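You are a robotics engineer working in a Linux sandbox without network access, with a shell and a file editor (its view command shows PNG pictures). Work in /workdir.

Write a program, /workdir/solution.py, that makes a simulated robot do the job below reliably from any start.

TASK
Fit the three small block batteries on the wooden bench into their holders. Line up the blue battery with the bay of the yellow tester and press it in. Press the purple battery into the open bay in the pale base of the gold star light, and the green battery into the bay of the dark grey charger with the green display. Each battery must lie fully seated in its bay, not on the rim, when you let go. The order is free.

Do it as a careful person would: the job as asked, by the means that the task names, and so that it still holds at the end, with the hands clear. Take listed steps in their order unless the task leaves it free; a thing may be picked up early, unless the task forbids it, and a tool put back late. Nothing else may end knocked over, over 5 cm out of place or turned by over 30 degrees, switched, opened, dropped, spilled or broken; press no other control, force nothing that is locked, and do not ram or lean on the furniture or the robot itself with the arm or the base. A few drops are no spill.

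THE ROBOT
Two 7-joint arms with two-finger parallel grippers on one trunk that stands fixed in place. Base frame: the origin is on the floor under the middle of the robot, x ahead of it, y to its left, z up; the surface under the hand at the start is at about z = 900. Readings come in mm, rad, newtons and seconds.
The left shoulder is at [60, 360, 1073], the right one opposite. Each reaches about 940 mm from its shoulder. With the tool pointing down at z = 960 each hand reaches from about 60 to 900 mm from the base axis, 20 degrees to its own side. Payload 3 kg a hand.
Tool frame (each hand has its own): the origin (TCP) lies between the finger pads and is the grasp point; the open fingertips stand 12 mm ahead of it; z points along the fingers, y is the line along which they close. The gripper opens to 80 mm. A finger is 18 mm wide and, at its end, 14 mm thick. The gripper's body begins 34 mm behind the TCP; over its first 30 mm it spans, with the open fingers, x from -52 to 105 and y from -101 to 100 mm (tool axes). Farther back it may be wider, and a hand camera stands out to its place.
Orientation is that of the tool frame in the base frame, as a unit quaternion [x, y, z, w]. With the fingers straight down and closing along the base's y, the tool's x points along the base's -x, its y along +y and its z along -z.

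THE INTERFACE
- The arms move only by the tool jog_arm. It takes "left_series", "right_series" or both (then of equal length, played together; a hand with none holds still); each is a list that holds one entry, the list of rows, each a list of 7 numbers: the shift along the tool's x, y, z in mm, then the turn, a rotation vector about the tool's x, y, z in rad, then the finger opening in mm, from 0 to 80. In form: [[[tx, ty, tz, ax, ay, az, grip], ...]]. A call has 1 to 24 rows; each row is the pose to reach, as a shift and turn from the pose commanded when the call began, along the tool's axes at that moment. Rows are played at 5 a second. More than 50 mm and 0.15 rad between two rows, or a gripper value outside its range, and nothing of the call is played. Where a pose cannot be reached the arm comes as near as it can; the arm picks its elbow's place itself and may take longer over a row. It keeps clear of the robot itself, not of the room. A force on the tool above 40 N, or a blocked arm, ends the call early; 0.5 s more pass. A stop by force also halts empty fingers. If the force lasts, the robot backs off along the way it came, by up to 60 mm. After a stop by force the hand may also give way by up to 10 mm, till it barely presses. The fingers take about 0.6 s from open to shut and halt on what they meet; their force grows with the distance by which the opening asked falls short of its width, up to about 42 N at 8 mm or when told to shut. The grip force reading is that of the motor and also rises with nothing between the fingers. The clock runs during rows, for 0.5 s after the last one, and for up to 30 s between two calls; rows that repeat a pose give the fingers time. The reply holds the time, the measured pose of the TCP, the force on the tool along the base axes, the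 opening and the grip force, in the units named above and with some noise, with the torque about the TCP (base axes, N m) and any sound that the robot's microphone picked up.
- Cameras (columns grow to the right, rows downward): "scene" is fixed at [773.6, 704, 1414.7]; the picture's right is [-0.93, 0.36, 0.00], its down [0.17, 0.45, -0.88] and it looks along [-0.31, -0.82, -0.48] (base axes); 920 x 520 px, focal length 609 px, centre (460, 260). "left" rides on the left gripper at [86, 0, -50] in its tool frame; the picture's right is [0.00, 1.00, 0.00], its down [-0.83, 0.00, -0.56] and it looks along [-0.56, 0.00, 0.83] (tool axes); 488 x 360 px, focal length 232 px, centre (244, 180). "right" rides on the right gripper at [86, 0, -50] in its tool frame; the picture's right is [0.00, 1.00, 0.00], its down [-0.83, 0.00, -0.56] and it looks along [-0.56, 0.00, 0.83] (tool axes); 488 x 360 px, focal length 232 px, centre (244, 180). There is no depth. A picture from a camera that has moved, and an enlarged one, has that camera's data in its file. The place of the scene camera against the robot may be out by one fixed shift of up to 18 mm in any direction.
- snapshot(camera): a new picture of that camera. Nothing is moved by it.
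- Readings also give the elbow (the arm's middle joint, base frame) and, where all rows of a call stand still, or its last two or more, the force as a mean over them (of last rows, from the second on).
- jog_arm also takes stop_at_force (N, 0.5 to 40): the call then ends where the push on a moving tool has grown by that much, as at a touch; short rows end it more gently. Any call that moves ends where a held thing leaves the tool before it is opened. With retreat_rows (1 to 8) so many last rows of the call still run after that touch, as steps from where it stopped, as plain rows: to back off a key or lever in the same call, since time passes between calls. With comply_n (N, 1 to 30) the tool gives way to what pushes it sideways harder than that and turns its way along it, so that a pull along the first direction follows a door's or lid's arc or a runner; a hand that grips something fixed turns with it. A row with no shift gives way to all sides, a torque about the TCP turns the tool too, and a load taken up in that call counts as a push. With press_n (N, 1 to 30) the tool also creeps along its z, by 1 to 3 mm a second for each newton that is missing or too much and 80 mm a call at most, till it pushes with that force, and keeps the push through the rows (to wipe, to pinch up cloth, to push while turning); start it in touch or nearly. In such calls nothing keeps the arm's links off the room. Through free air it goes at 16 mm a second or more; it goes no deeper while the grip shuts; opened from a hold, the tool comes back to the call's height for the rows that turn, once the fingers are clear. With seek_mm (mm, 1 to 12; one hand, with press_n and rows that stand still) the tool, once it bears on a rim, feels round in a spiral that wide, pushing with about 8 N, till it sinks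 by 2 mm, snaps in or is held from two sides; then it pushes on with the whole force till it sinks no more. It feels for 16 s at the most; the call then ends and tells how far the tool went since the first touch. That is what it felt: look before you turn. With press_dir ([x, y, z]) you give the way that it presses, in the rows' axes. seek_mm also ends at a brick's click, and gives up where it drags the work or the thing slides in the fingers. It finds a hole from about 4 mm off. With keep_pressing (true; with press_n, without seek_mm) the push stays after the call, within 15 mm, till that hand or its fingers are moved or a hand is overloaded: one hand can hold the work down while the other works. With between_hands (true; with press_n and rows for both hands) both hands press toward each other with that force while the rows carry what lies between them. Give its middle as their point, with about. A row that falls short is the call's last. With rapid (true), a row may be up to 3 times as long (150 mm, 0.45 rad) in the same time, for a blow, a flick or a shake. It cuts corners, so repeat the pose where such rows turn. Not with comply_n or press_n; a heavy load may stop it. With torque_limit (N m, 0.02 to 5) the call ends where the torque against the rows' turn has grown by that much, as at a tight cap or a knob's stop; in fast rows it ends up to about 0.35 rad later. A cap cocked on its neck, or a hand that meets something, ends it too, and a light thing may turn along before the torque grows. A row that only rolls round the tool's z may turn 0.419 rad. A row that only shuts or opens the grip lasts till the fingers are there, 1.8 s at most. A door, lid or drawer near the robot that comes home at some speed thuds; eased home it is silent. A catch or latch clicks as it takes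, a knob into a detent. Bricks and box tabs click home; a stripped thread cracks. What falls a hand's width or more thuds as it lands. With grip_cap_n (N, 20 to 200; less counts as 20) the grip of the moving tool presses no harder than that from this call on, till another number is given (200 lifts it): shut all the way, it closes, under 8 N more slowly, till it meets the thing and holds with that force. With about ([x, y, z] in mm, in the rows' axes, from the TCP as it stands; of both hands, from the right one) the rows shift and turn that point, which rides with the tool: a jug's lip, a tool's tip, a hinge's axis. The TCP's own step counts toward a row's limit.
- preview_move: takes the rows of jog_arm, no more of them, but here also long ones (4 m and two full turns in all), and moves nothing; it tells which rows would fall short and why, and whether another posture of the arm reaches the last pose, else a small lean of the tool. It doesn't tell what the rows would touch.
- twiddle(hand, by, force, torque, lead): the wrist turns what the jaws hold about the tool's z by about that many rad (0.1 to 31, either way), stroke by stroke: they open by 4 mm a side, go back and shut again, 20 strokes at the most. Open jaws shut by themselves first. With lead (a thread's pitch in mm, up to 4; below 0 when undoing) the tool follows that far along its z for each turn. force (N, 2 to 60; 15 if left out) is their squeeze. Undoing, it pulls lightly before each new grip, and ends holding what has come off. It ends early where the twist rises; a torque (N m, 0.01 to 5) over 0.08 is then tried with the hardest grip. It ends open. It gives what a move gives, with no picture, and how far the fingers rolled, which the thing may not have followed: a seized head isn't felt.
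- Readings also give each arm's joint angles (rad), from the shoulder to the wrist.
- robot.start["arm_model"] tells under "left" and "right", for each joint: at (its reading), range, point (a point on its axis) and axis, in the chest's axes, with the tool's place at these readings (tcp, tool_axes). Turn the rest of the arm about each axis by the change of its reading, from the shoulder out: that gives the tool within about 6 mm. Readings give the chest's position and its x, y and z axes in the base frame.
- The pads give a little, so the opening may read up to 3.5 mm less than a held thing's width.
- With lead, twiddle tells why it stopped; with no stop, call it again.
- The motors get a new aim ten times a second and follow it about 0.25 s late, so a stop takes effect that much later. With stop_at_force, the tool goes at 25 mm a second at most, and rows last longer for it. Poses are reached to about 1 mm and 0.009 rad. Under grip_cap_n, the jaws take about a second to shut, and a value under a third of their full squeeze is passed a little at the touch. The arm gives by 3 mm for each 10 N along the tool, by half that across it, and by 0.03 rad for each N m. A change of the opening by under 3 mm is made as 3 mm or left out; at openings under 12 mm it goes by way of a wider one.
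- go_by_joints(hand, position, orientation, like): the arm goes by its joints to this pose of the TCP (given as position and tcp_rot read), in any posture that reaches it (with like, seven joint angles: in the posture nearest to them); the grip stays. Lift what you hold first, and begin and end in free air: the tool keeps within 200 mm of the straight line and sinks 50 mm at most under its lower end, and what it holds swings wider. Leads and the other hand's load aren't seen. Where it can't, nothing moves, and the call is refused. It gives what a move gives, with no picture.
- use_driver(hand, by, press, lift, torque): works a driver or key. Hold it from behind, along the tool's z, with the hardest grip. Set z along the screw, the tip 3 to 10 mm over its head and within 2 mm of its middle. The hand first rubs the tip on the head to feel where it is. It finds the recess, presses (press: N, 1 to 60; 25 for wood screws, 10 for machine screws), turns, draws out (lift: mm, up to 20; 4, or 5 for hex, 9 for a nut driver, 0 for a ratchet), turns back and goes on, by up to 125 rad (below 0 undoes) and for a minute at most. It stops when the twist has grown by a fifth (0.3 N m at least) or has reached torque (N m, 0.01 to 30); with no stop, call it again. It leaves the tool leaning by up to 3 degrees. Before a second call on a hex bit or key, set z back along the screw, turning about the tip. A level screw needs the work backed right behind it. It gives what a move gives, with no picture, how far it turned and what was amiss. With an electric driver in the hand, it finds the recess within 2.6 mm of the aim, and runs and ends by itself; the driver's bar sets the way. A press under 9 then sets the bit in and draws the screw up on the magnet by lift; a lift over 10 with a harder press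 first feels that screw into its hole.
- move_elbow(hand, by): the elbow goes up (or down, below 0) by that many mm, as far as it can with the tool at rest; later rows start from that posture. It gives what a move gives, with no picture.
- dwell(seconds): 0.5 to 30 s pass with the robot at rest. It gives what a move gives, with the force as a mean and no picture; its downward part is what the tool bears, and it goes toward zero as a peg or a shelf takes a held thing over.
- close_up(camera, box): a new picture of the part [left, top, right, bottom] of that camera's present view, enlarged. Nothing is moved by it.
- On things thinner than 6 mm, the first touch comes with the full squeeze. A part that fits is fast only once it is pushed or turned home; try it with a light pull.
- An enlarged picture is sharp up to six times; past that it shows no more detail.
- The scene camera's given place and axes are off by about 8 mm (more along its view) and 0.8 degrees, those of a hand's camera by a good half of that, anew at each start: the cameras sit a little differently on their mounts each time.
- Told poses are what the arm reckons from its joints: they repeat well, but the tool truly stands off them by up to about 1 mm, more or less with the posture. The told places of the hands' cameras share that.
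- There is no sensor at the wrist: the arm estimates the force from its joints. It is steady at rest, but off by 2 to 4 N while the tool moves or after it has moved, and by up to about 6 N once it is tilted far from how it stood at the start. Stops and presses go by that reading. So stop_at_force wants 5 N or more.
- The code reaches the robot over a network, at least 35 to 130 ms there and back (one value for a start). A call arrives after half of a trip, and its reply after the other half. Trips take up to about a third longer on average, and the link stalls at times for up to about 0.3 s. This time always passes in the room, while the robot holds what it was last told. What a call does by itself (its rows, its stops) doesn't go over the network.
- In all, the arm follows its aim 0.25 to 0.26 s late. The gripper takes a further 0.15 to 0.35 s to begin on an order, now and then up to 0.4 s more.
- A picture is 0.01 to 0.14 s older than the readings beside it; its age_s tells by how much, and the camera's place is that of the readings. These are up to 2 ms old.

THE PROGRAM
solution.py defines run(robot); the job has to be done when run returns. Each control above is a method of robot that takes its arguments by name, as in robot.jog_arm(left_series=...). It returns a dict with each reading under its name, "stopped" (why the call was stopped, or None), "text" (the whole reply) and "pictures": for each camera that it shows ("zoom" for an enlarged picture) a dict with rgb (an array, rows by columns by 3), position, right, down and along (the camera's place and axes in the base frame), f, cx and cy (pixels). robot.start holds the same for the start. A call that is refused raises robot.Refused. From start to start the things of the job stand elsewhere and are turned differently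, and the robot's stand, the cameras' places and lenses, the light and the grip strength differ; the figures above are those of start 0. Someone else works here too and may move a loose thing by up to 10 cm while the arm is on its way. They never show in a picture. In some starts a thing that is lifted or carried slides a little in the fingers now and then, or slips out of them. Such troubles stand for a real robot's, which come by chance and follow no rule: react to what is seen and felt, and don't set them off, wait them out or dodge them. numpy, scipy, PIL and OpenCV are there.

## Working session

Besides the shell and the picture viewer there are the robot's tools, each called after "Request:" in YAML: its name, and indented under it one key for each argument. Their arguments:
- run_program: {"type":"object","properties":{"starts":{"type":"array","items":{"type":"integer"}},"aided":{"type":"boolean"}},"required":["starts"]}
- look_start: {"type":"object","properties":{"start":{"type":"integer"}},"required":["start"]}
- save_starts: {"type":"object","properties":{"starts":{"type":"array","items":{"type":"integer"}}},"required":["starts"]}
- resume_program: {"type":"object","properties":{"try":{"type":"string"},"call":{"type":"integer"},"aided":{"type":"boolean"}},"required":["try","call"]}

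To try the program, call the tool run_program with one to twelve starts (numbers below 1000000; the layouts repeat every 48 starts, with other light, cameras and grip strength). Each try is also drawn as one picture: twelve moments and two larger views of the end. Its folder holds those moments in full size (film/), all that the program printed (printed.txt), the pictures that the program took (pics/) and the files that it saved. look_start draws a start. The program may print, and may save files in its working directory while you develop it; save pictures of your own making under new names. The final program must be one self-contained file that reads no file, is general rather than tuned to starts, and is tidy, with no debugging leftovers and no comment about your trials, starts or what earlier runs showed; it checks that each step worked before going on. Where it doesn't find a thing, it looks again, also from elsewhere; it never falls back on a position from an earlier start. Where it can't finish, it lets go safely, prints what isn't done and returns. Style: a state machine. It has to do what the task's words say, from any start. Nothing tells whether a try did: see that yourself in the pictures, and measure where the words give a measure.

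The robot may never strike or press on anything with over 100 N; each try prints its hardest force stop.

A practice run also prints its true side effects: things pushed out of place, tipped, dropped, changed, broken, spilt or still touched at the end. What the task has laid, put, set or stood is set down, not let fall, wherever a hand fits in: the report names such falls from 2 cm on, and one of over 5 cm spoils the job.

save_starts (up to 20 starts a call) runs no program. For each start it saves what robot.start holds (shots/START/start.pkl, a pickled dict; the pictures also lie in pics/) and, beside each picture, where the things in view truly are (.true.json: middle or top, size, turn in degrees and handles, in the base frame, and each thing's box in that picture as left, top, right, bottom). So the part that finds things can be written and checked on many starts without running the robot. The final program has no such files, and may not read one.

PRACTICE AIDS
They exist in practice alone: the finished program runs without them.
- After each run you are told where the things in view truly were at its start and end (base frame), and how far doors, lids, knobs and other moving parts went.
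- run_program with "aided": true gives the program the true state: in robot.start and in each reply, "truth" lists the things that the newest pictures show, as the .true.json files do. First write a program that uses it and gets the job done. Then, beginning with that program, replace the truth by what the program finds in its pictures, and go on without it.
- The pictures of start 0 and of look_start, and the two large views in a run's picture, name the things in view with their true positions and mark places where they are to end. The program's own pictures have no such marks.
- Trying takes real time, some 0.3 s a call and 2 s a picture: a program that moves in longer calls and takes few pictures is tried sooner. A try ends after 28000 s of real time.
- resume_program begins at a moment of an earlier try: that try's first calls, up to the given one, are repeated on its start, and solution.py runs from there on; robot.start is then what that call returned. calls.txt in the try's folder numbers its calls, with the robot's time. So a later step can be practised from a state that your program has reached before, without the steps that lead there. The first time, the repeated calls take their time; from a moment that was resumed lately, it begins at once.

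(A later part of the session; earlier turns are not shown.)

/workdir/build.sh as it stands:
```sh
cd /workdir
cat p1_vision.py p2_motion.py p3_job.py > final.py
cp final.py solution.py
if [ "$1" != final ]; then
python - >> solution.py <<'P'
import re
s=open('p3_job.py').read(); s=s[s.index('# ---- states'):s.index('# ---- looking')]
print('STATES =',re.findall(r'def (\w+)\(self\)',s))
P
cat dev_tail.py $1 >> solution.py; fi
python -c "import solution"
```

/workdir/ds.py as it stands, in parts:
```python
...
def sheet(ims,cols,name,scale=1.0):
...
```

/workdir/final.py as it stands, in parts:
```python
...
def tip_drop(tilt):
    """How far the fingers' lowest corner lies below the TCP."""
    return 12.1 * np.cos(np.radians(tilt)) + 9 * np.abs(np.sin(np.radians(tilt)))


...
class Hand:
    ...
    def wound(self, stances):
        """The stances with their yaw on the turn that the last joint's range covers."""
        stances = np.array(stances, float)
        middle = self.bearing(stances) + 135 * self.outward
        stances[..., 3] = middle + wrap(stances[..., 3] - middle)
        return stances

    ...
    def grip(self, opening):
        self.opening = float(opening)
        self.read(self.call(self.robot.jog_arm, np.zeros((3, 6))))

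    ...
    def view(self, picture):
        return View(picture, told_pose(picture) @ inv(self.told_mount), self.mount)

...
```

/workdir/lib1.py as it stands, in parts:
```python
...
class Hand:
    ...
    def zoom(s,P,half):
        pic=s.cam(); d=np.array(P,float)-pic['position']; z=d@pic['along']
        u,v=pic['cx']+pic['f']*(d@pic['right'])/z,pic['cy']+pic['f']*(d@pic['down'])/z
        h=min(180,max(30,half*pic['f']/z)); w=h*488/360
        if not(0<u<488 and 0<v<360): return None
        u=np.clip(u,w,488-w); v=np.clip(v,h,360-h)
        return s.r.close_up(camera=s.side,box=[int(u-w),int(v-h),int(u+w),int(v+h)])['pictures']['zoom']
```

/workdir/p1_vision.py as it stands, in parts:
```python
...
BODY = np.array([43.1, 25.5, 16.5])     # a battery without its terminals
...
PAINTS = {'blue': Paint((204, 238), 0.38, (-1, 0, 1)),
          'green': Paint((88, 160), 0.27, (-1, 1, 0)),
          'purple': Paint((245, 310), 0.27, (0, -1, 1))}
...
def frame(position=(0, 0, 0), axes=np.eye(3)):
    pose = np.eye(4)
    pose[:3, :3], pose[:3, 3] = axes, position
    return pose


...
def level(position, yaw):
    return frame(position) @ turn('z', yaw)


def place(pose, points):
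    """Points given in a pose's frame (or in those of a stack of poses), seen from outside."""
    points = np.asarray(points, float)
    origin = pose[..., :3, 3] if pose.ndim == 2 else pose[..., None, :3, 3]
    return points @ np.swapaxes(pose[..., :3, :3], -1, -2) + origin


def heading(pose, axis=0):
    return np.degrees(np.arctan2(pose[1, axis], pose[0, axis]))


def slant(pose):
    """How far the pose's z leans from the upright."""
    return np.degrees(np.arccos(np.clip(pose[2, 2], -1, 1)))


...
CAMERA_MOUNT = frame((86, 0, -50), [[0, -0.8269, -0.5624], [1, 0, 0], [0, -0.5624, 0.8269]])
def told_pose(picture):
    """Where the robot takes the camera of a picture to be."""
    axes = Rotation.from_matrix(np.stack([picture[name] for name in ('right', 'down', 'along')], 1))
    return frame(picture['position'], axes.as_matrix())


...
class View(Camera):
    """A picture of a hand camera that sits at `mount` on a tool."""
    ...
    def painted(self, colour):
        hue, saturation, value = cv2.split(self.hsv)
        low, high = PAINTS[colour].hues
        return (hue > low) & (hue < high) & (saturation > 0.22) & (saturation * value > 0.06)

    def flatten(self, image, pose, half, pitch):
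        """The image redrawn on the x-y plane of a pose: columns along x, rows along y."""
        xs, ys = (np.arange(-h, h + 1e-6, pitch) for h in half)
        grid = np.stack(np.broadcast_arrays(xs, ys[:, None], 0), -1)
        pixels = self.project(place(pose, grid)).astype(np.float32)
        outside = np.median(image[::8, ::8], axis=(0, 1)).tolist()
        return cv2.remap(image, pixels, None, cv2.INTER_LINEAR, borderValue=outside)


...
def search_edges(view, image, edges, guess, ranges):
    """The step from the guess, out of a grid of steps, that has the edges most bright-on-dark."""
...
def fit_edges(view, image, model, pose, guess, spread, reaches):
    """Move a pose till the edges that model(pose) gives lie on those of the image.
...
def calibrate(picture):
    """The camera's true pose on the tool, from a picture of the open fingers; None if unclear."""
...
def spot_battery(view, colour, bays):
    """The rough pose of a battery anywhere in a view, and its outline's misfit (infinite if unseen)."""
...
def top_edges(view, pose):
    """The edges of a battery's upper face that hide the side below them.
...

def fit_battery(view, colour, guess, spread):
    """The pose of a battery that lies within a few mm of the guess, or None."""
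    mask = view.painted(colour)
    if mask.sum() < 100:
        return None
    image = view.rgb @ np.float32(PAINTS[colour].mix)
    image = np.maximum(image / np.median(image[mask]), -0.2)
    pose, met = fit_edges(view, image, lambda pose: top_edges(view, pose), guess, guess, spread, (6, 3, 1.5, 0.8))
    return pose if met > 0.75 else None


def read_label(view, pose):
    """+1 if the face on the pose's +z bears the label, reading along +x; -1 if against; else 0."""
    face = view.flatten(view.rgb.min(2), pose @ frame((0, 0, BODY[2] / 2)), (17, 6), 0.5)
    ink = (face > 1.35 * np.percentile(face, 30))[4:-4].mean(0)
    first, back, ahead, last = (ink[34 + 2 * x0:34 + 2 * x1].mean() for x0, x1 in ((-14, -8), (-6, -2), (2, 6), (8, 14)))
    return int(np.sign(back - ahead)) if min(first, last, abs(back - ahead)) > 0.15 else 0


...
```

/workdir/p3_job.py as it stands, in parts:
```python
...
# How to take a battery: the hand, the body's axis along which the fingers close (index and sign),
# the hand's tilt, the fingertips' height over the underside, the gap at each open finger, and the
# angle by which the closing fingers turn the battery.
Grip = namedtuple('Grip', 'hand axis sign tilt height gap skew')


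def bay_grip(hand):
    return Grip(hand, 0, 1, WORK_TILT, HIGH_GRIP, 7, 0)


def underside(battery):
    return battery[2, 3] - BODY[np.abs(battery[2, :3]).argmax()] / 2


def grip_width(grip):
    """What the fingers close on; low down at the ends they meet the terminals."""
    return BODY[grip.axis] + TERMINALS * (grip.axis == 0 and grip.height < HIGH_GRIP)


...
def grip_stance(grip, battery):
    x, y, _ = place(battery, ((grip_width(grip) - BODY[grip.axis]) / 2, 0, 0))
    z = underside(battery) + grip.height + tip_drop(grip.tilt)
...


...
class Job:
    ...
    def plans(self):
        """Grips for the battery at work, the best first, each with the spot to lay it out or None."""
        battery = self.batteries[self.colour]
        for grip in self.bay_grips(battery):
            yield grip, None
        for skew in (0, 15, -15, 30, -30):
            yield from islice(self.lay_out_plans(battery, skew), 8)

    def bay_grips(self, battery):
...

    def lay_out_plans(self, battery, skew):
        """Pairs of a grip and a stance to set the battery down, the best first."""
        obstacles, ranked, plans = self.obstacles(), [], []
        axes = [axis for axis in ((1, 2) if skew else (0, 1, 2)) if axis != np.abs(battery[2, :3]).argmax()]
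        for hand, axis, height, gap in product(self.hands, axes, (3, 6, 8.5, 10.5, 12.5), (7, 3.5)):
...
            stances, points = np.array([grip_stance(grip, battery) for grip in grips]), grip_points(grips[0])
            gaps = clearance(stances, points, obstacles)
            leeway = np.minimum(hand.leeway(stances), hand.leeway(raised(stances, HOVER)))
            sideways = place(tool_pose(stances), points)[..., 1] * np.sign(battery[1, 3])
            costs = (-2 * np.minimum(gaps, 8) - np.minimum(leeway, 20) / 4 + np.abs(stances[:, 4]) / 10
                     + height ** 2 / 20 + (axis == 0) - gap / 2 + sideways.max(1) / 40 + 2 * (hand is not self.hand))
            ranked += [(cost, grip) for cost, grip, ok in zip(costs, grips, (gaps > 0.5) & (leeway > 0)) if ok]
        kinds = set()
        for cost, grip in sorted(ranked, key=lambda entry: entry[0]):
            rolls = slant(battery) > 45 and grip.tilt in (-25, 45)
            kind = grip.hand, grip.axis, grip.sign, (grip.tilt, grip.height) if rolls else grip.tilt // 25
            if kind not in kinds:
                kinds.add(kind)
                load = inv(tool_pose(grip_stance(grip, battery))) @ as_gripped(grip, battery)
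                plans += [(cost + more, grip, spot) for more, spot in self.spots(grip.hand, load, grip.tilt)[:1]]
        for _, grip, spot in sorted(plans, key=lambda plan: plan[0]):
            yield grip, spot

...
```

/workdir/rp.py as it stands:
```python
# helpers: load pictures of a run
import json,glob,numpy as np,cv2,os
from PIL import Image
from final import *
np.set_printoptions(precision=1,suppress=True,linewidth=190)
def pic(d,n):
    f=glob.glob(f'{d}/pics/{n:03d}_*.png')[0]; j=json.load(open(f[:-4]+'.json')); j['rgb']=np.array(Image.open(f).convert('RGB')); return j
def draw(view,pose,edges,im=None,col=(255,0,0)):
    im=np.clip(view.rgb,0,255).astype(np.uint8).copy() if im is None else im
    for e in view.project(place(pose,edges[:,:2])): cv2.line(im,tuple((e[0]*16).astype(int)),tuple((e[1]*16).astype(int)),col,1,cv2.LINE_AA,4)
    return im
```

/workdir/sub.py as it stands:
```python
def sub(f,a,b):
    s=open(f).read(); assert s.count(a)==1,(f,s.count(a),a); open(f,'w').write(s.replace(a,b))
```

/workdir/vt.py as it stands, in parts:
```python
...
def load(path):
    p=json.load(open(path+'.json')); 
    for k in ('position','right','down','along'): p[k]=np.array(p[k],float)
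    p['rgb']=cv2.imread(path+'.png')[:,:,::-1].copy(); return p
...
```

```bash
cd /workdir; grep -n 'STOP\|XX\|seated\|== pick_up\|== insert\|^   bat' runs/024_start26/log.txt | awk -F: '$1>95 && $1<175' | cut -c1-175 | sed 's/; the commanded pose is now the measured one//; s/clock.*//; s/\] \[[-0-9. ]*\]$/]/' | grep -v 'sl 0\.. h [34][0-9]' | head -34; echo; grep -n 'STOP\|XX\|seated\|== insert\|^   bat' runs/024_start5/log.txt | sed 's/; the commanded pose is now the measured one//; s/clock.*//' | grep -A2 'STOP\|XX' | cut -c1-150 | head -34
```

```text
96:== pick_up green right [723.2 -54.7 956.6  -9.7  42. ]
99:   STOP stopped in row 9 (right hand): the held thing left the tool [653.1, -59.6, 975.3] [-3.0, -2.1, -0.9] 14.0 
104:   bat [655.9 -54.9 908.5] yaw 99.8 sl 0.2 h 135.2 
109:   bat [656.4 -54.1 908.1] yaw -80.5 sl 0.2 h 12.2 
110:== pick_up green right [656.8 -54.1 927.1   9.6  42. ]
114:XX drop green 4
118:   bat [778.8 -60.7 944.1] yaw 88.2 sl 2.9 h 99.2 
120:   bat [779.1 -60.8 943.3] yaw -92.0 sl 4.0 h 44.6 
121:   seated False [ 3.4 -1.4  2.2]
125:   bat [778.5 -60.5 943.5] yaw -93.4 sl 5.9 h 42.5 
126:== pick_up green right [778.5 -60.5 960.6  -3.4   5. ]
129:   STOP stopped in row 4 (right hand): the held thing left the tool [777.4, -60.9, 990.1] [-1.4, -1.3, -1.6] 37.4 
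134:   bat [779.7 -58.5 953.4] yaw 99.4 sl 3.0 h 90.4 
136:   bat [780.  -58.4 950.9] yaw -80.7 sl 4.1 h 37.7 
137:   seated False [ 1.1 -0.5  9.8]
141:   bat [779.9 -57.2 947.9] yaw -79.8 sl 4.8 h 44.5 
142:   bat [779.9 -57.2 946.7] yaw -79.7 sl 5.2 h 12.9 
143:   bat [779.9 -57.1 946.7] yaw -79.8 sl 5.5 h 12.1 
144:== pick_up green right [780.1 -57.5 965.5  10.5  41.9]
150:   bat [747.1 -58.  957.3] yaw -90.5 sl 5.9 h 11.7 
151:== insert green right [746.7 -58.1 975.8   0.4  42.1]
153:   bat [780.9 -59.4 941.8] yaw -90.6 sl 5.4 h 11.2 
154:   seated True [ 1.3 -0.   0.6]
156:   bat [780.4 -59.6 941.1] yaw -89.6 sl 4.7 h 47.5 
157:   seated True [ 1.5 -0.5 -0.2]
160:   bat [ 554.2 -407.9  909.9] yaw 35.4 sl 0.4 h 135.1 
165:== pick_up purple right [ 551.8 -408.8  915.3 -234.6    0. ]
168:   STOP stopped in row 20 (right hand): the held thing left the tool [664.3, -354.6, 929.7] [-0.5, -2.8, -1.2] 20.7 
174:   bat [ 621.5 -374.1  909.4] yaw 88.2 sl 0.2 h 134.3 

31:XX drop blue 34
35:   bat [817.3 152.8 937.2] yaw 90.1 sl 0.2 h 107.4 
39:   bat [817.7 152.9 935.5] yaw -89.6 sl 0.3 h 43.1 
--
46:XX drop blue 12
50:   bat [837.7 146.5 944.4] yaw 91.0 sl 1.2 h 99.4 
54:   bat [838.1 146.2 943.4] yaw -89.0 sl 1.2 h 42.9 
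--
61:   STOP stopped in row 6 (left hand): the held thing left the tool [819.1, 152.5, 974.7] [-1.2, 1.4, 0.3] 33.2 
66:   bat [811.6 151.2 936.4] yaw 88.6 sl 0.2 h 107.9 
70:   bat [811.6 151.  935.3] yaw -91.3 sl 0.2 h 42.8 
--
109:XX drop green 78
114:   bat [740.2 -57.2 910.6] yaw 90.2 sl 89.1 h 137.2 
119:   bat [ 532.4 -253.9  909.2] yaw 107.8 sl 0.0 h 135.1 
--
140:XX drop purple 45
145:   bat [ 759.3 -342.3  908.1] yaw 89.5 sl 0.2 h 135.6 
149:   bat [ 760.6 -342.   908. ] yaw 89.4 sl 179.7 h 34.0 
--
164:   STOP stopped in row 15 (right hand): the held thing left the tool [714.5, -347.4, 941.6] [0.2, 0.3, -1.5] 0.0 
169:   bat [ 713.6 -351.   908. ] yaw 88.2 sl 0.1 h 134.7 
173:   bat [ 714.8 -351.9  906.9] yaw 88.3 sl 0.1 h 34.9 
--
190:   STOP stopped in row 7 (right hand): the held thing left the tool [833.9, -347.1, 964.8] [-0.9, -0.2, -1.3] 30.4 
195:   bat [ 804.2 -344.6  927.6] yaw 92.4 sl 0.7 h 115.5 
199:   bat [ 805.1 -344.7  926.8] yaw -87.5 sl 0.7 h 43.3 
```

```bash
cd /workdir && python - <<'E'
from sub import sub
f='p3_job.py'
sub(f,'''# the hand's tilt, the fingertips' height over the underside, the gap at each open finger, and the
# angle by which the closing fingers turn the battery.
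Grip = namedtuple('Grip', 'hand axis sign tilt height gap skew')
''','''# the hand's tilt, the fingertips' height over the underside and the gap at each open finger.  Where
# room is short, the fingers stand askew and turn the battery as they close, or beside its middle.
Grip = namedtuple('Grip', 'hand axis sign tilt height gap skew aside')
''')
sub(f,"HIGH_GRIP, 7, 0)","HIGH_GRIP, 7, 0, 0)")
sub(f,'''    x, y, _ = place(battery, ((grip_width(grip) - BODY[grip.axis]) / 2, 0, 0))
    z = underside(battery) + grip.height + tip_drop(grip.tilt)
    return grip.hand.wound([x, y, z, heading(battery, grip.axis) + 90 * grip.sign + grip.skew, grip.tilt])
''','''    middle = place(battery, ((grip_width(grip) - BODY[grip.axis]) / 2, 0, 0))
    yaw = heading(battery, grip.axis) + 90 * grip.sign + grip.skew
    x, y, _ = place(level(middle, yaw), (grip.aside, 0, 0))
    return grip.hand.wound([x, y, underside(battery) + grip.height + tip_drop(grip.tilt), yaw, grip.tilt])
''')
sub(f,'''        for skew in (0, 15, -15, 30, -30):
            yield from islice(self.lay_out_plans(battery, skew), 8)
''','''        for skew, aside in product((0, 15, -15, 30, -30), (0, -6, 6)):
            yield from islice(self.lay_out_plans(battery, skew, aside), 8)
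''')
sub(f,"def lay_out_plans(self, battery, skew):","def lay_out_plans(self, battery, skew, aside):")
sub(f,"            grips = [Grip(hand, axis, sign, tilt, height, gap, skew) for sign in (1, -1) for tilt in range(-25, 46, 5)]",
"            grips = [Grip(hand, axis, sign, tilt, height, gap, skew, aside)\n                     for sign, tilt in product((1, -1), range(-25, 46, 5))]")
f='p1_vision.py'
sub(f,'''def fit_battery(view, colour, guess, spread):
    """The pose of a battery that lies within a few mm of the guess, or None."""
    mask = view.painted(colour)
    if mask.sum() < 100:
        return None
    image = view.rgb @ np.float32(PAINTS[colour].mix)
    image = np.maximum(image / np.median(image[mask]), -0.2)
    pose, met = fit_edges(view, image, lambda pose: top_edges(view, pose), guess, guess, spread, (6, 3, 1.5, 0.8))
    return pose if met > 0.75 else None
''','''def fit_battery(view, colour, guess, spread):
    """The pose of a battery that lies within a few mm of the guess, or None."""
    if view.painted(colour).sum() < 100:
        return None
    pose, met = fit_edges(view, view.paint(colour), lambda pose: top_edges(view, pose), guess, guess, spread,
                          (6, 3, 1.5, 0.8))
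    return pose if met > 0.75 else None


def search_battery(view, colour, rough):
    """The likeliest pose near a rough one, for a battery that leans or whose outline is unclear."""
    about_upright = frame(axes=rough[:3, :3].T)
    edges = top_edges(view, rough) @ rough[:3, :3].T
    shifts, leans = np.arange(-15, 15.1, 1.5), (-0.35, 0, 0.35)
    pose = search_edges(view, view.paint(colour), edges, rough @ about_upright,
                        (shifts, shifts, [3], leans, leans, np.radians(np.arange(-30, 31, 5))))
    return pose @ inv(about_upright)
''')
sub(f,'''    def flatten(self''','''    def paint(self, colour):
        """An image that is about 1 on that paint and lower around it."""
        image = self.rgb @ np.float32(PAINTS[colour].mix)
        return np.maximum(image / np.median(image[self.painted(colour)]), -0.2)

    def flatten(self''')
E
sh build.sh; cat > t24.py <<'E'
from rp import *; from ds import sheet
import time
d='runs/024_start17'; p=pic(d,int(sorted(glob.glob(d+'/pics/*_right.png'))[1].split('/')[-1][:3])); m=calibrate(p)
bays={'green':level((830,-10,932.7),-90)}; ims=[]
fs=[f for f in sorted(glob.glob(d+'/pics/*zoom.png')) if norm(np.array(json.load(open(f[:-4]+'.json'))['position'])-(800,-15,1130))<45]
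for f in fs[-3:]:
    q=pic(d,int(f.split('/')[-1][:3])); v=View(q,told_pose(q)@inv(CAMERA_MOUNT),m)
    r,mis=spot_battery(v,'green',bays); t=time.time(); s=search_battery(v,'green',r); t=time.time()-t
    b=fit_battery(v,'green',s,[20,20,10,0.3,0.3,0.3])
    for P in (r,s,b): print(None if P is None else (P[:3,3],round(heading(P)),round(slant(P)),P[2,:3]),end=' ')
    print(t)
    im=draw(v,r,top_edges(v,r)); im=draw(v,s,top_edges(v,s),im,(255,255,0)); ims.append(im if b is None else draw(v,b,top_edges(v,b),im,(0,0,255)))
sheet(ims[:2],2,'a.png',0.9)
E
python t24.py
```

```text
(array([792.4,  -7.6, 941. ]), 108, 0, array([0., 0., 1.])) (array([799.9, -13.6, 944. ]), 92, 20, array([0.1, 0.3, 0.9])) None 0.321666955947876
(array([791.8,  -7.3, 941. ]), 108, 0, array([0., 0., 1.])) (array([794.8, -13.3, 944. ]), 87, 20, array([0. , 0.3, 0.9])) None 0.22026991844177246
(array([792. ,  -7.5, 941. ]), 108, 0, array([0., 0., 1.])) (array([795. , -13.5, 944. ]), 87, 20, array([0. , 0.3, 0.9])) None 0.2186145782470703
```

View /workdir/v/a.png

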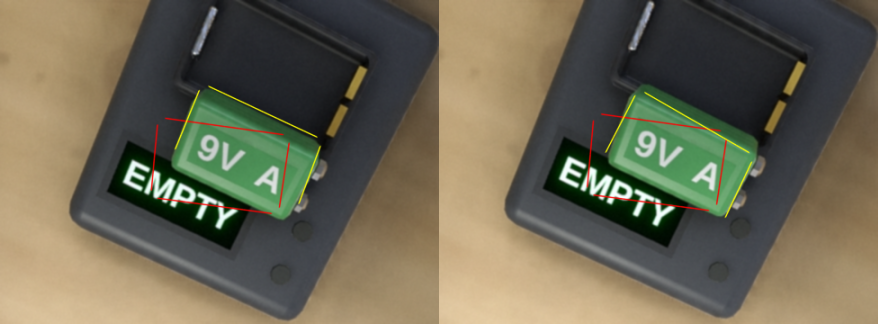

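```bash
cd /workdir; ls; wc -l p1_vision.py p2_motion.py p3_job.py; cat build.sh; cat p3_job.py
```

```text
__pycache__
build.sh
collect.py
dev_tail.py
ds.py
final.py
fitdev.py
insl.py
kin.py
lay.py
lib0.py
lib1.py
mont.py
mrun.py
p1_vision.py
p2_motion.py
p3_job.bak
p3_job.py
pics
rp.py
runs
shots
sm.py
solution.py
start0
sub.py
t1.py
t10.py
t11.py
t12.py
t13.py
t14.py
t15.py
t16.py
t17.py
t18.py
t19.py
t2.py
t20.py
t21.py
t22.py
t23.py
t24.py
t3.py
t4.py
t5.py
t6.py
t7.py
t8.py
t9.py
tab.py
v
vis.py
vt.py
x_drop.py
x_geom.py
x_ins.py
x_press.py
x_roll.py
x_skew.py
x_touch.py
zstat.py
  401 p1_vision.py
  246 p2_motion.py
  529 p3_job.py
 1176 total
cd /workdir
cat p1_vision.py p2_motion.py p3_job.py > final.py
cp final.py solution.py
if [ "$1" != final ]; then
python - >> solution.py <<'P'
import re
s=open('p3_job.py').read(); s=s[s.index('# ---- states'):s.index('# ---- looking')]
print('STATES =',re.findall(r'def (\w+)\(self\)',s))
P
cat dev_tail.py $1 >> solution.py; fi
python -c "import solution"


# ---------------------------------------------------------------- grips

HIGH_GRIP = 11.9        # fingertips over the battery's underside: above the contacts, below its rounding
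SEAT = np.array([-1.5, 0, BODY[2] / 2])     # the middle of a seated battery's body in its bay
OVER_BAY = 16           # a carried battery's underside over the bay's floor
PRESS = 12              # newtons

# The bay is only 1 mm longer than the battery, so that goes in with its terminals dipped, slides up
# to the contacts and stays against them as it comes down level: its shift in the bay, and its dip.
INSERTION = [(0, 0, OVER_BAY, 0), (-2.2, 0, 12, 8), (-2.2, 0, 6.3, 8), (0.7, 0, 6.3, 8), (1.4, 0, 4.8, 5),
             (1.8, 0, 3.3, 2), (1.8, 0, 0.5, 0)]

# How to take a battery: the hand, the body's axis along which the fingers close (index and sign),
# the hand's tilt, the fingertips' height over the underside and the gap at each open finger.  Where
# room is short, the fingers stand askew and turn the battery as they close, or beside its middle.
Grip = namedtuple('Grip', 'hand axis sign tilt height gap skew aside')


def bay_grip(hand):
    return Grip(hand, 0, 1, WORK_TILT, HIGH_GRIP, 7, 0, 0)


def underside(battery):
    return battery[2, 3] - BODY[np.abs(battery[2, :3]).argmax()] / 2


def grip_width(grip):
    """What the fingers close on; low down at the ends they meet the terminals."""
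    return BODY[grip.axis] + TERMINALS * (grip.axis == 0 and grip.height < HIGH_GRIP)


def grip_opening(grip):
    return grip_width(grip) + 2 * grip.gap + abs(grip.skew) / 1.5


def grip_points(grip):
    return hand_points(grip_width(grip), grip_opening(grip))


def as_gripped(grip, battery):
    return frame(battery[:3, 3], turn('z', grip.skew)[:3, :3] @ battery[:3, :3])


def grip_stance(grip, battery):
    middle = place(battery, ((grip_width(grip) - BODY[grip.axis]) / 2, 0, 0))
    yaw = heading(battery, grip.axis) + 90 * grip.sign + grip.skew
    x, y, _ = place(level(middle, yaw), (grip.aside, 0, 0))
    return grip.hand.wound([x, y, underside(battery) + grip.height + tip_drop(grip.tilt), yaw, grip.tilt])


def stance_for(hand, load, tilt, middle, yaw):
    """The stance that has the middle of a held battery at that point and its terminals at that yaw."""
    stance = np.array([0, 0, 0, yaw - heading(tool_pose([0, 0, 0, 0, tilt]) @ load), tilt], float)
    stance[:3] = middle - (tool_pose(stance) @ load)[:3, 3]
    return hand.wound(stance)


def is_seated(battery, bay, allowance):
    """Resting on the rim, the clip or the contacts, a battery has its middle over 3 mm too high."""
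    off = place(inv(bay), battery[:3, 3]) - SEAT
    return (norm(off[:2]) < 12 and -4 < off[2] < allowance and slant(battery) < 8
            and abs(wrap(heading(battery) - heading(bay))) < 20)


# ---------------------------------------------------------------- the job

VIEWPOINTS = [(690, 200), (690, -260), (690, -20), (570, 330), (570, 70), (570, -130), (570, -390),
              (720, 400), (720, 90), (720, -440), (470, 200), (470, -200)]
MOST_LOOKS = 30         # at one battery, before it is given up


class Job:
    """The state machine.  Each state is a method that returns the next state."""

    def __init__(self, robot):
        self.hands = [Hand(robot, 'left'), Hand(robot, 'right')]
        self.bays, self.batteries = {}, {}      # poses, by the battery's colour
        self.seated, self.given_up = set(), {}
        self.looks = Counter()
        self.reviewed = False
        self.hand = self.hands[0]               # the hand at work
        self.colour = None                      # the battery at work
        self.grip = None
        self.for_bay = False                    # whether that grip is the one for the bay
        self.load = None                        # the battery's pose in the hand
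        self.origin = None                      # the stance in which it was gripped
        self.false_starts = 0                   # plans made since a battery was last gripped
        self.misses = 0                         # of this load at the bay
        self.hindrances = 0                     # since the last look at a battery

    def run(self):
        state = self.survey
        while state:
            try:
                state = state()
            except Hindered:
                self.hindrances += 1
                state = self.recover if self.hindrances < 6 else self.abort
        for colour, holder in HOLDERS.items():
            if colour not in self.seated:
                reason = self.given_up.get(colour, 'the arm could not move on')
                print(f'Not done: the {colour} battery is not seated in the {holder.name}; {reason}.')

    # ---- states

    def survey(self):
        """Look over the bench from place after place till cameras, bays and batteries are known."""
        for x, y in VIEWPOINTS:
            if all(hand.calibrated for hand in self.hands) and not self.missing():
                break
            with suppress(NoWay):
                self.take(self.hand_for((x, y)))
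                self.travel(self.route([x, y, BENCH + 230, 0, WORK_TILT]), 80)
                self.observe()
        for colour in self.missing():
            self.given_up[colour] = 'it or its holder was not found'
        return self.choose

    def choose(self):
        """Take up the battery that has been tried least."""
        waiting = [colour for colour in HOLDERS if colour not in self.seated and colour not in self.given_up]
        if not waiting:
            return self.finish if self.reviewed else self.review
        self.colour = min(waiting, key=lambda colour: self.looks[colour])
        return self.locate

    def locate(self):
        """See from straight above how the battery lies."""
        colour, self.hindrances = self.colour, 0
        self.looks[colour] += 1
        if self.looks[colour] > MOST_LOOKS:
            self.given_up[colour] = 'every try to grip and fit it failed'
            return self.choose
        belief = self.batteries[colour]
        self.go_above(belief[:3, 3])
        if colour not in self.observe():
            del self.batteries[colour]
            return self.survey
        if norm((self.batteries[colour] - belief)[:2, 3]) > 25:
            return self.locate
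        view = self.hand.look_at(self.batteries[colour][:3, 3], 55)
        rough, _ = spot_battery(view, colour, self.bays)
        battery = None if rough is None else fit_battery(view, colour, rough, [20, 20, 10, 0.05, 0.05, 0.3])
        if battery is None:
            return self.locate
        self.batteries[colour] = orient(view, battery, belief)
        return self.check if self.at_bay() else self.plan

    def plan(self):
        """Choose the grip for the bay if the battery lies right for it, or else one to lay it out."""
        passed_over = self.false_starts // 2 % 3        # a grip that keeps failing makes way for the next
        workable = list(islice((plan for plan in self.plans() if self.can_do(*plan)), passed_over + 1))
        if not workable:
            self.looks[self.colour] += 5
            return self.choose
        self.grip, spot = workable[-1]
        self.for_bay = spot is None
        self.false_starts += 1
        return self.approach

    def approach(self):
        """Bring the open fingers round the battery, looking again on the way down."""
        hand, grip = self.grip.hand, self.grip
        self.take(hand)
        self.travel(self.route(grip_stance(grip, self.batteries[self.colour]))[:-1], grip_opening(grip))
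        for _ in range(3 if self.for_bay else 1):
            belief = self.batteries[self.colour]
            battery = fit_battery(hand.look_at(belief[:3, 3], 42), self.colour, belief, [5, 5, 2, 0.02, 0.02, 0.1])
            if battery is None or norm((battery - belief)[:3, 3]) > 7:
                return self.withdraw
            self.batteries[self.colour] = battery
            stance = grip_stance(grip, battery)
            off = stance - hand.stance
            if abs(off[2]) < 0.5 and norm(off[:2]) < 1.2:
                break
            if off[2] < -10:
                hand.move(raised(stance, 16))
            if not hand.feel(stance, 3):
                return self.withdraw
        return self.pick_up

    def pick_up(self):
        """Shut the fingers and make sure that they have the battery."""
        hand = self.hand
        hand.grip(0)
        if not hand.holds() or not -3.5 < hand.width - BODY[self.grip.axis] < TERMINALS + 2:
            hand.grip(grip_opening(self.grip))
            return self.withdraw
        self.false_starts, self.misses, self.origin = 0, 0, hand.stance
        self.load = inv(hand.tool) @ as_gripped(self.grip, self.batteries[self.colour])
        self.load[1, 3] = -self.load[1, 0] * max(hand.width - BODY[0], 0) / 2       # the jaws centre it
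        return self.carry if self.for_bay else self.lay_out

    def lay_out(self):
        """Carry the battery to a free spot before its holder, turned for the grip for the bay."""
        for _, spot in self.spots(self.hand, self.load, self.hand.stance[4])[:8]:
            with suppress(NoWay):
                self.bring(*self.route(raised(spot, 12)))
                return self.set_down
        raise NoWay

    def set_down(self):
        """Lower the battery till it touches, and let go."""
        hand = self.hand
        height = place(hand.tool @ self.load, CORNERS * (BODY - ROUNDING * 0.3))[:, 2].min() - BENCH
        hand.feel(raised(hand.stance, -height - 0.7), 1.6)
        self.let_go()
        return self.withdraw

    def carry(self):
        """Bring the battery up to its holder, and see that the holder is still there."""
        hand, colour = self.hand, self.colour
        self.bring(*self.route(self.before_bay(125)))
        bay = fit_bay(hand.look_at(self.bays[colour][:3, 3], 45), self.bays[colour])
        if bay is None:
            return self.put_back
        self.bays[colour] = bay
        return self.line_up

    def put_back(self):
        """The holder is not where it was: return the battery to its place, and search anew."""
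        self.bring(*self.route(raised(self.origin, 12)))
        self.set_down()
        del self.bays[self.colour]
        return self.withdraw

    def line_up(self):
        """Just short of the bay, see it and the held battery in one picture and line them up."""
        hand, colour = self.hand, self.colour
        for _ in range(3):
            self.bring(self.before_bay(34))
            view = hand.look_at(place(self.bays[colour], (0, -15, 15)), 46)
            bay, battery = fit_bay(view, self.bays[colour]), self.see_load(view)
            if battery is None or slant(battery) > 14:
                return self.lay_out
            height = hand.stance[2] - tip_drop(hand.stance[4]) - underside(battery)
            if height < HIGH_GRIP - 2.5:
                return self.lay_out
            if bay is None:
                return self.miss(self.carry)
            self.bays[colour] = bay
            if abs(place(inv(bay), battery[:3, 3])[0] - SEAT[0]) < 1.5:
                break
        return self.insert

    def insert(self):
        """Lower the battery into the bay and press it home; let go only if it is seen to be seated."""
        hand, bay = self.hand, self.bays[self.colour]
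        above = self.before_bay(0)
        self.bring(above)
        tool = inv(bay @ frame(SEAT + (0, 0, OVER_BAY))) @ tool_pose(above)
        tools = [bay @ frame(SEAT + row[:3]) @ turn('y', row[3]) @ tool for row in in_steps(INSERTION, 1.6, 3)]
        hand.play(tools, stop_at_force=TOUCH)
        if hand.stance[2] < above[2] - OVER_BAY + 4:
            hand.press_down(PRESS)
        battery = self.see_load(hand.look_at(place(bay, SEAT), 42))
        if battery is None or not is_seated(battery, bay, 2.7):
            self.bring(raised(hand.stance, above[2] - hand.stance[2]))
            return self.miss(self.line_up)
        self.let_go()
        hand.move(raised(hand.stance, HOVER))
        return self.check

    def check(self):
        """With the fingers off it, see from close above that the battery lies flat on the bay's floor."""
        hand, colour, bay = self.hand, self.colour, self.bays[self.colour]
        stance = [*place(bay, (0, -camera_ahead(WORK_TILT), 62)), heading(bay) + 90, WORK_TILT]
        hand.move(hand.wound(stance))
        view = hand.look_at(place(bay, SEAT), 38)
        battery = fit_battery(view, colour, self.batteries[colour], [5, 5, 5, 0.03, 0.03, 0.1])
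        if battery is None:
            return self.locate
        self.batteries[colour] = battery = orient(view, battery, battery)
        if not is_seated(battery, bay, 2):
            return self.plan
        self.seated.add(colour)
        return self.choose

    def review(self):
        """See once more that each battery is in its bay, since someone else works here too."""
        self.reviewed = True
        for colour in [colour for colour in reversed(HOLDERS) if colour in self.seated and colour != self.colour]:
            self.colour = colour
            self.go_above(self.bays[colour][:3, 3])
            if colour not in self.observe() or not self.at_bay():
                self.seated.remove(colour)
        return self.choose

    def withdraw(self):
        """Lift the empty hand clear."""
        hand, self.load = self.hand, None
        if hand.stance[2] < TRAVEL_HEIGHT - HOVER:
            hand.move(hand.drawn_in(raised(hand.stance, HOVER)))
        return self.survey if self.missing() or self.colour is None else self.locate

    def recover(self):
        """After a hindrance: put a held battery down, or note where it left the hand, and look anew."""
        if self.load is None:
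            return self.withdraw
        if self.hand.holds():
            return self.lay_out if self.hindrances < 3 else self.set_down
        self.batteries[self.colour] = self.hand.tool @ self.load
        return self.withdraw

    def abort(self):
        """The arm is hindered again and again: put down what it holds, and stop."""
        if self.load is not None and self.hand.holds():
            with suppress(Hindered):
                self.set_down()
        return self.finish

    def finish(self):
        for hand in self.hands:
            with suppress(Hindered):
                self.park(hand)

    # ---- looking

    def missing(self):
        return [colour for colour in HOLDERS
                if colour not in self.given_up and not (colour in self.bays and colour in self.batteries)]

    def at_bay(self):
        return norm(self.batteries[self.colour][:2, 3] - place(self.bays[self.colour], SEAT)[:2]) < 12

    def observe(self):
        """Note from a wide view what is new or has been moved; gives the batteries in view."""
        view, seen = self.hand.look(), []
        if not self.hand.calibrated:
            return seen
        for colour in HOLDERS:
            rough, known = find_holder(view, colour), self.bays.get(colour)
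            if rough is not None and (known is None or norm((rough - known)[:2, 3]) > 15):
                bay = fit_bay(self.hand.look_at(rough[:3, 3], 55), rough)
                if bay is not None:
                    self.bays[colour] = bay
                elif known is not None and norm(rough[:2, 3] - view.eye[:2]) < 60:    # its bay may be filled
                    self.bays[colour] = rough
        for colour in HOLDERS:
            rough, misfit = spot_battery(view, colour, self.bays)
            known = self.batteries.get(colour)
            if rough is not None:
                seen.append(colour)
                if known is None or colour == self.colour or misfit < 3 and norm((rough - known)[:2, 3]) > 8:
                    self.batteries[colour] = rough
        return seen

    def see_load(self, view):
        """Where the held battery is, which may have slid in the fingers; None if it is not seen there."""
        battery = fit_battery(view, self.colour, view.tool @ self.load, [0.15, 3, 1.5, 0.12, 0.02, 0.03])
        if battery is not None:
            self.load = inv(view.tool) @ battery
            self.load[1, 3] = 0
        return battery

    # ---- moving

    def hand_for(self, point):
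        return self.hands[0 if point[1] > 0 else 1]

    def take(self, hand):
        """Make this the hand at work, in a good posture and with the other one out of its way."""
        for each in self.hands:
            if each is not hand or each.twisted():
                self.park(each)
        self.hand = hand

    def park(self, hand):
        """Rest a hand at its side.  A twisted arm may fall short on the way there."""
        if norm(hand.stance - hand.rest) > 10:
            self.hand = hand
            up = hand.drawn_in(raised(hand.stance, hand.rest[2] - hand.stance[2]))
            straight_back = [up, np.r_[hand.rest[:3], up[3:]], hand.rest]
            with suppress(Hindered):
                hand.move(*next(self.ways(hand, hand.stance, hand.rest), straight_back))
        if norm((hand.stance - hand.rest)[:3]) > 150:
            raise Hindered('the hand did not get to its resting place')
        if hand.twisted() or norm(hand.stance - hand.rest) > 10:
            hand.untwist()

    def travel(self, way, opening):
        """Take the empty hand along a way, setting its fingers once it is up."""
        hand = self.hand
        if hand.opening != opening and hand.stance[2] < TRAVEL_HEIGHT - HOVER:
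            hand.move(*way[:2])
            way = way[2:]
        hand.opening = float(opening)
        hand.move(*way)

    def go_above(self, point):
        """Have a camera look straight down on a point, or as nearly so as there is room."""
        self.take(self.hand_for(point))
        for back, yaw in product((0, 30, 70), (self.hand.bearing(point), 0)):
            x, y, _ = place(level(point, yaw), (-camera_ahead(LOOK_TILT) - back, 0, 0))
            with suppress(NoWay):
                return self.travel(self.route(self.hand.drawn_in([x, y, TRAVEL_HEIGHT, yaw, LOOK_TILT])), 80)
        raise NoWay

    def bring(self, *way):
        """Follow a way; the battery must still be in the fingers at its end."""
        self.hand.move(*way)
        if not self.hand.holds():
            raise Hindered('the battery slipped out')

    def let_go(self):
        self.batteries[self.colour], self.load = self.hand.tool @ self.load, None
        self.hand.grip(min(self.hand.width + 11, 80))

    def before_bay(self, distance):
        """The stance that holds the battery in line with its bay, that far in front and above the rim."""
        bay = self.bays[self.colour]
        middle = place(bay, SEAT + (0, -distance, OVER_BAY))
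        return stance_for(self.hand, self.load, WORK_TILT, middle, heading(bay))

    def miss(self, again):
        """Try a state again, or after three misses put the battery down to start afresh."""
        self.misses += 1
        return again if self.misses < 3 else self.lay_out

    # ---- planning

    def obstacles(self):
        boxes = [(bay, np.array([x0, y0, -50]), np.array([x1, y1, top]))
                 for colour, bay in self.bays.items() for x0, x1, y0, y1, top in HOLDERS[colour].blocks]
        half = BODY / 2 + (TERMINALS, 1, 1)
        return boxes + [(pose, -half, half) for colour, pose in self.batteries.items() if colour != self.colour]

    def ways(self, hand, start, goal, load=None):
        """An empty hand travels high; a battery is carried just over what lies in its way."""
        if load is None:
            points, lowest = hand_points(60, 60), TRAVEL_HEIGHT
        else:
            width = np.abs(load[1, :3]) @ BODY
            points, lowest = hand_points(width, width, load), min(start[2] + 15, BENCH + 45)
        return find_ways(hand, start, goal, points, self.obstacles(), lowest)

    def route(self, goal):
        """A clear way in reach for the hand at work."""
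        for way in islice(self.ways(self.hand, self.hand.stance, goal, self.load), 4):
            if self.hand.reaches(way):
                return way
        raise NoWay

    def plans(self):
        """Grips for the battery at work, the best first, each with the spot to lay it out or None."""
        battery = self.batteries[self.colour]
        for grip in self.bay_grips(battery):
            yield grip, None
        for skew, aside in product((0, 15, -15, 30, -30), (0, -6, 6)):
            yield from islice(self.lay_out_plans(battery, skew, aside), 8)

    def bay_grips(self, battery):
        """The grips by which a battery at this pose can go straight into its bay."""
        bay, grips = self.bays[self.colour], []
        if slant(battery) < 8 and abs(wrap(heading(battery) - heading(bay))) < 45:
            for hand in sorted(self.hands, key=lambda hand: -hand.outward * (bay + battery)[1, 3]):
                grip = bay_grip(hand)
                stances = [grip_stance(grip, pose) for pose in (battery, bay @ frame(SEAT + (0, 0, OVER_BAY)))]
                if hand.leeway(stances).min() > 5 and clearance(stances[0], grip_points(grip), self.obstacles()) > 5:
                    grips.append(grip)
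        return grips

    def spots(self, hand, load, tilt):
        """Stances that set a held battery down before its holder, with their costs, the best first.

        A battery whose label is not up is also rolled over in the hand, so that it tips a face on.
        """
        bay, options = self.bays[self.colour], []
        label_up = (tool_pose([0, 0, 0, 0, tilt]) @ load)[2, 2] > 0.7
        for end_tilt in [tilt] + [end for end in (tilt - 70, tilt + 70) if -26 < end < 46 and not label_up]:
            held = tool_pose([0, 0, 0, 0, end_tilt]) @ load
            half_height = np.abs(held[2, :3]) @ BODY / 2
            awkward = 30 * abs(held[2, 0]) - 40 * held[2, 2]        # on end is bad, label up is good
            for x, y, twist in product(range(-150, 151, 50), (-115, -165, -205), (0, -30, 30, -90, 90, 180)):
                middle = [*place(bay, (x, y, 0))[:2], BENCH + half_height]
                cost = abs(x) / 40 - y / 50 + abs(twist) / 15 + 25 * (abs(twist) > 45) + awkward
                options.append((cost, stance_for(hand, load, end_tilt, middle, heading(bay) + twist),
                                grip_stance(bay_grip(hand), level(middle, heading(bay) + twist))))
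        costs, stances, next_stances = (np.array(column) for column in zip(*options))
        obstacles = self.obstacles()
        gaps = clearance(stances, hand_points(25, 60, load), obstacles)
        next_gaps = clearance(next_stances, grip_points(bay_grip(hand)), obstacles)
        around = clearance(stances, load[None, :3, 3], obstacles)
        leeway = hand.leeway(raised(stances, HOVER))
        costs = costs - np.minimum(gaps, 15) - np.minimum(leeway, 20) / 4 - around / 2 + 25 * (next_gaps < 12)
        usable = (gaps > 4) & (around > 30) & (leeway > 0) & (stances[:, 2] - tip_drop(stances[:, 4]) > BENCH + 1)
        return [(costs[i], stances[i]) for i in np.argsort(costs) if usable[i]]

    def lay_out_plans(self, battery, skew, aside):
        """Pairs of a grip and a stance to set the battery down, the best first."""
        obstacles, ranked, plans = self.obstacles(), [], []
        axes = [axis for axis in ((1, 2) if skew else (0, 1, 2)) if axis != np.abs(battery[2, :3]).argmax()]
        for hand, axis, height, gap in product(self.hands, axes, (3, 6, 8.5, 10.5, 12.5), (7, 3.5)):
            grips = [Grip(hand, axis, sign, tilt, height, gap, skew, aside)
                     for sign, tilt in product((1, -1), range(-25, 46, 5))]
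            stances, points = np.array([grip_stance(grip, battery) for grip in grips]), grip_points(grips[0])
            gaps = clearance(stances, points, obstacles)
            leeway = np.minimum(hand.leeway(stances), hand.leeway(raised(stances, HOVER)))
            sideways = place(tool_pose(stances), points)[..., 1] * np.sign(battery[1, 3])
            costs = (-2 * np.minimum(gaps, 8) - np.minimum(leeway, 20) / 4 + np.abs(stances[:, 4]) / 10
                     + height ** 2 / 20 + (axis == 0) - gap / 2 + sideways.max(1) / 40 + 2 * (hand is not self.hand))
            ranked += [(cost, grip) for cost, grip, ok in zip(costs, grips, (gaps > 0.5) & (leeway > 0)) if ok]
        kinds = set()
        for cost, grip in sorted(ranked, key=lambda entry: entry[0]):
            rolls = slant(battery) > 45 and grip.tilt in (-25, 45)
            kind = grip.hand, grip.axis, grip.sign, (grip.tilt, grip.height) if rolls else grip.tilt // 25
            if kind not in kinds:
                kinds.add(kind)
                load = inv(tool_pose(grip_stance(grip, battery))) @ as_gripped(grip, battery)
                plans += [(cost + more, grip, spot) for more, spot in self.spots(grip.hand, load, grip.tilt)[:1]]
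        for _, grip, spot in sorted(plans, key=lambda plan: plan[0]):
            yield grip, spot

    def can_do(self, grip, spot):
        """Whether there is a way to the grip, and from there to the spot or, with none, into the bay."""
        hand, battery = grip.hand, self.batteries[self.colour]
        self.take(hand)
        stance = grip_stance(grip, battery)
        if spot is None:
            spot = grip_stance(grip, self.bays[self.colour] @ frame(SEAT))
        there = next(self.ways(hand, hand.stance, stance), None)
        onward = next(self.ways(hand, stance, spot, inv(tool_pose(stance)) @ as_gripped(grip, battery)), None)
        return bool(there and onward) and hand.reaches(there + onward)


def run(robot):
    Job(robot).run()
```

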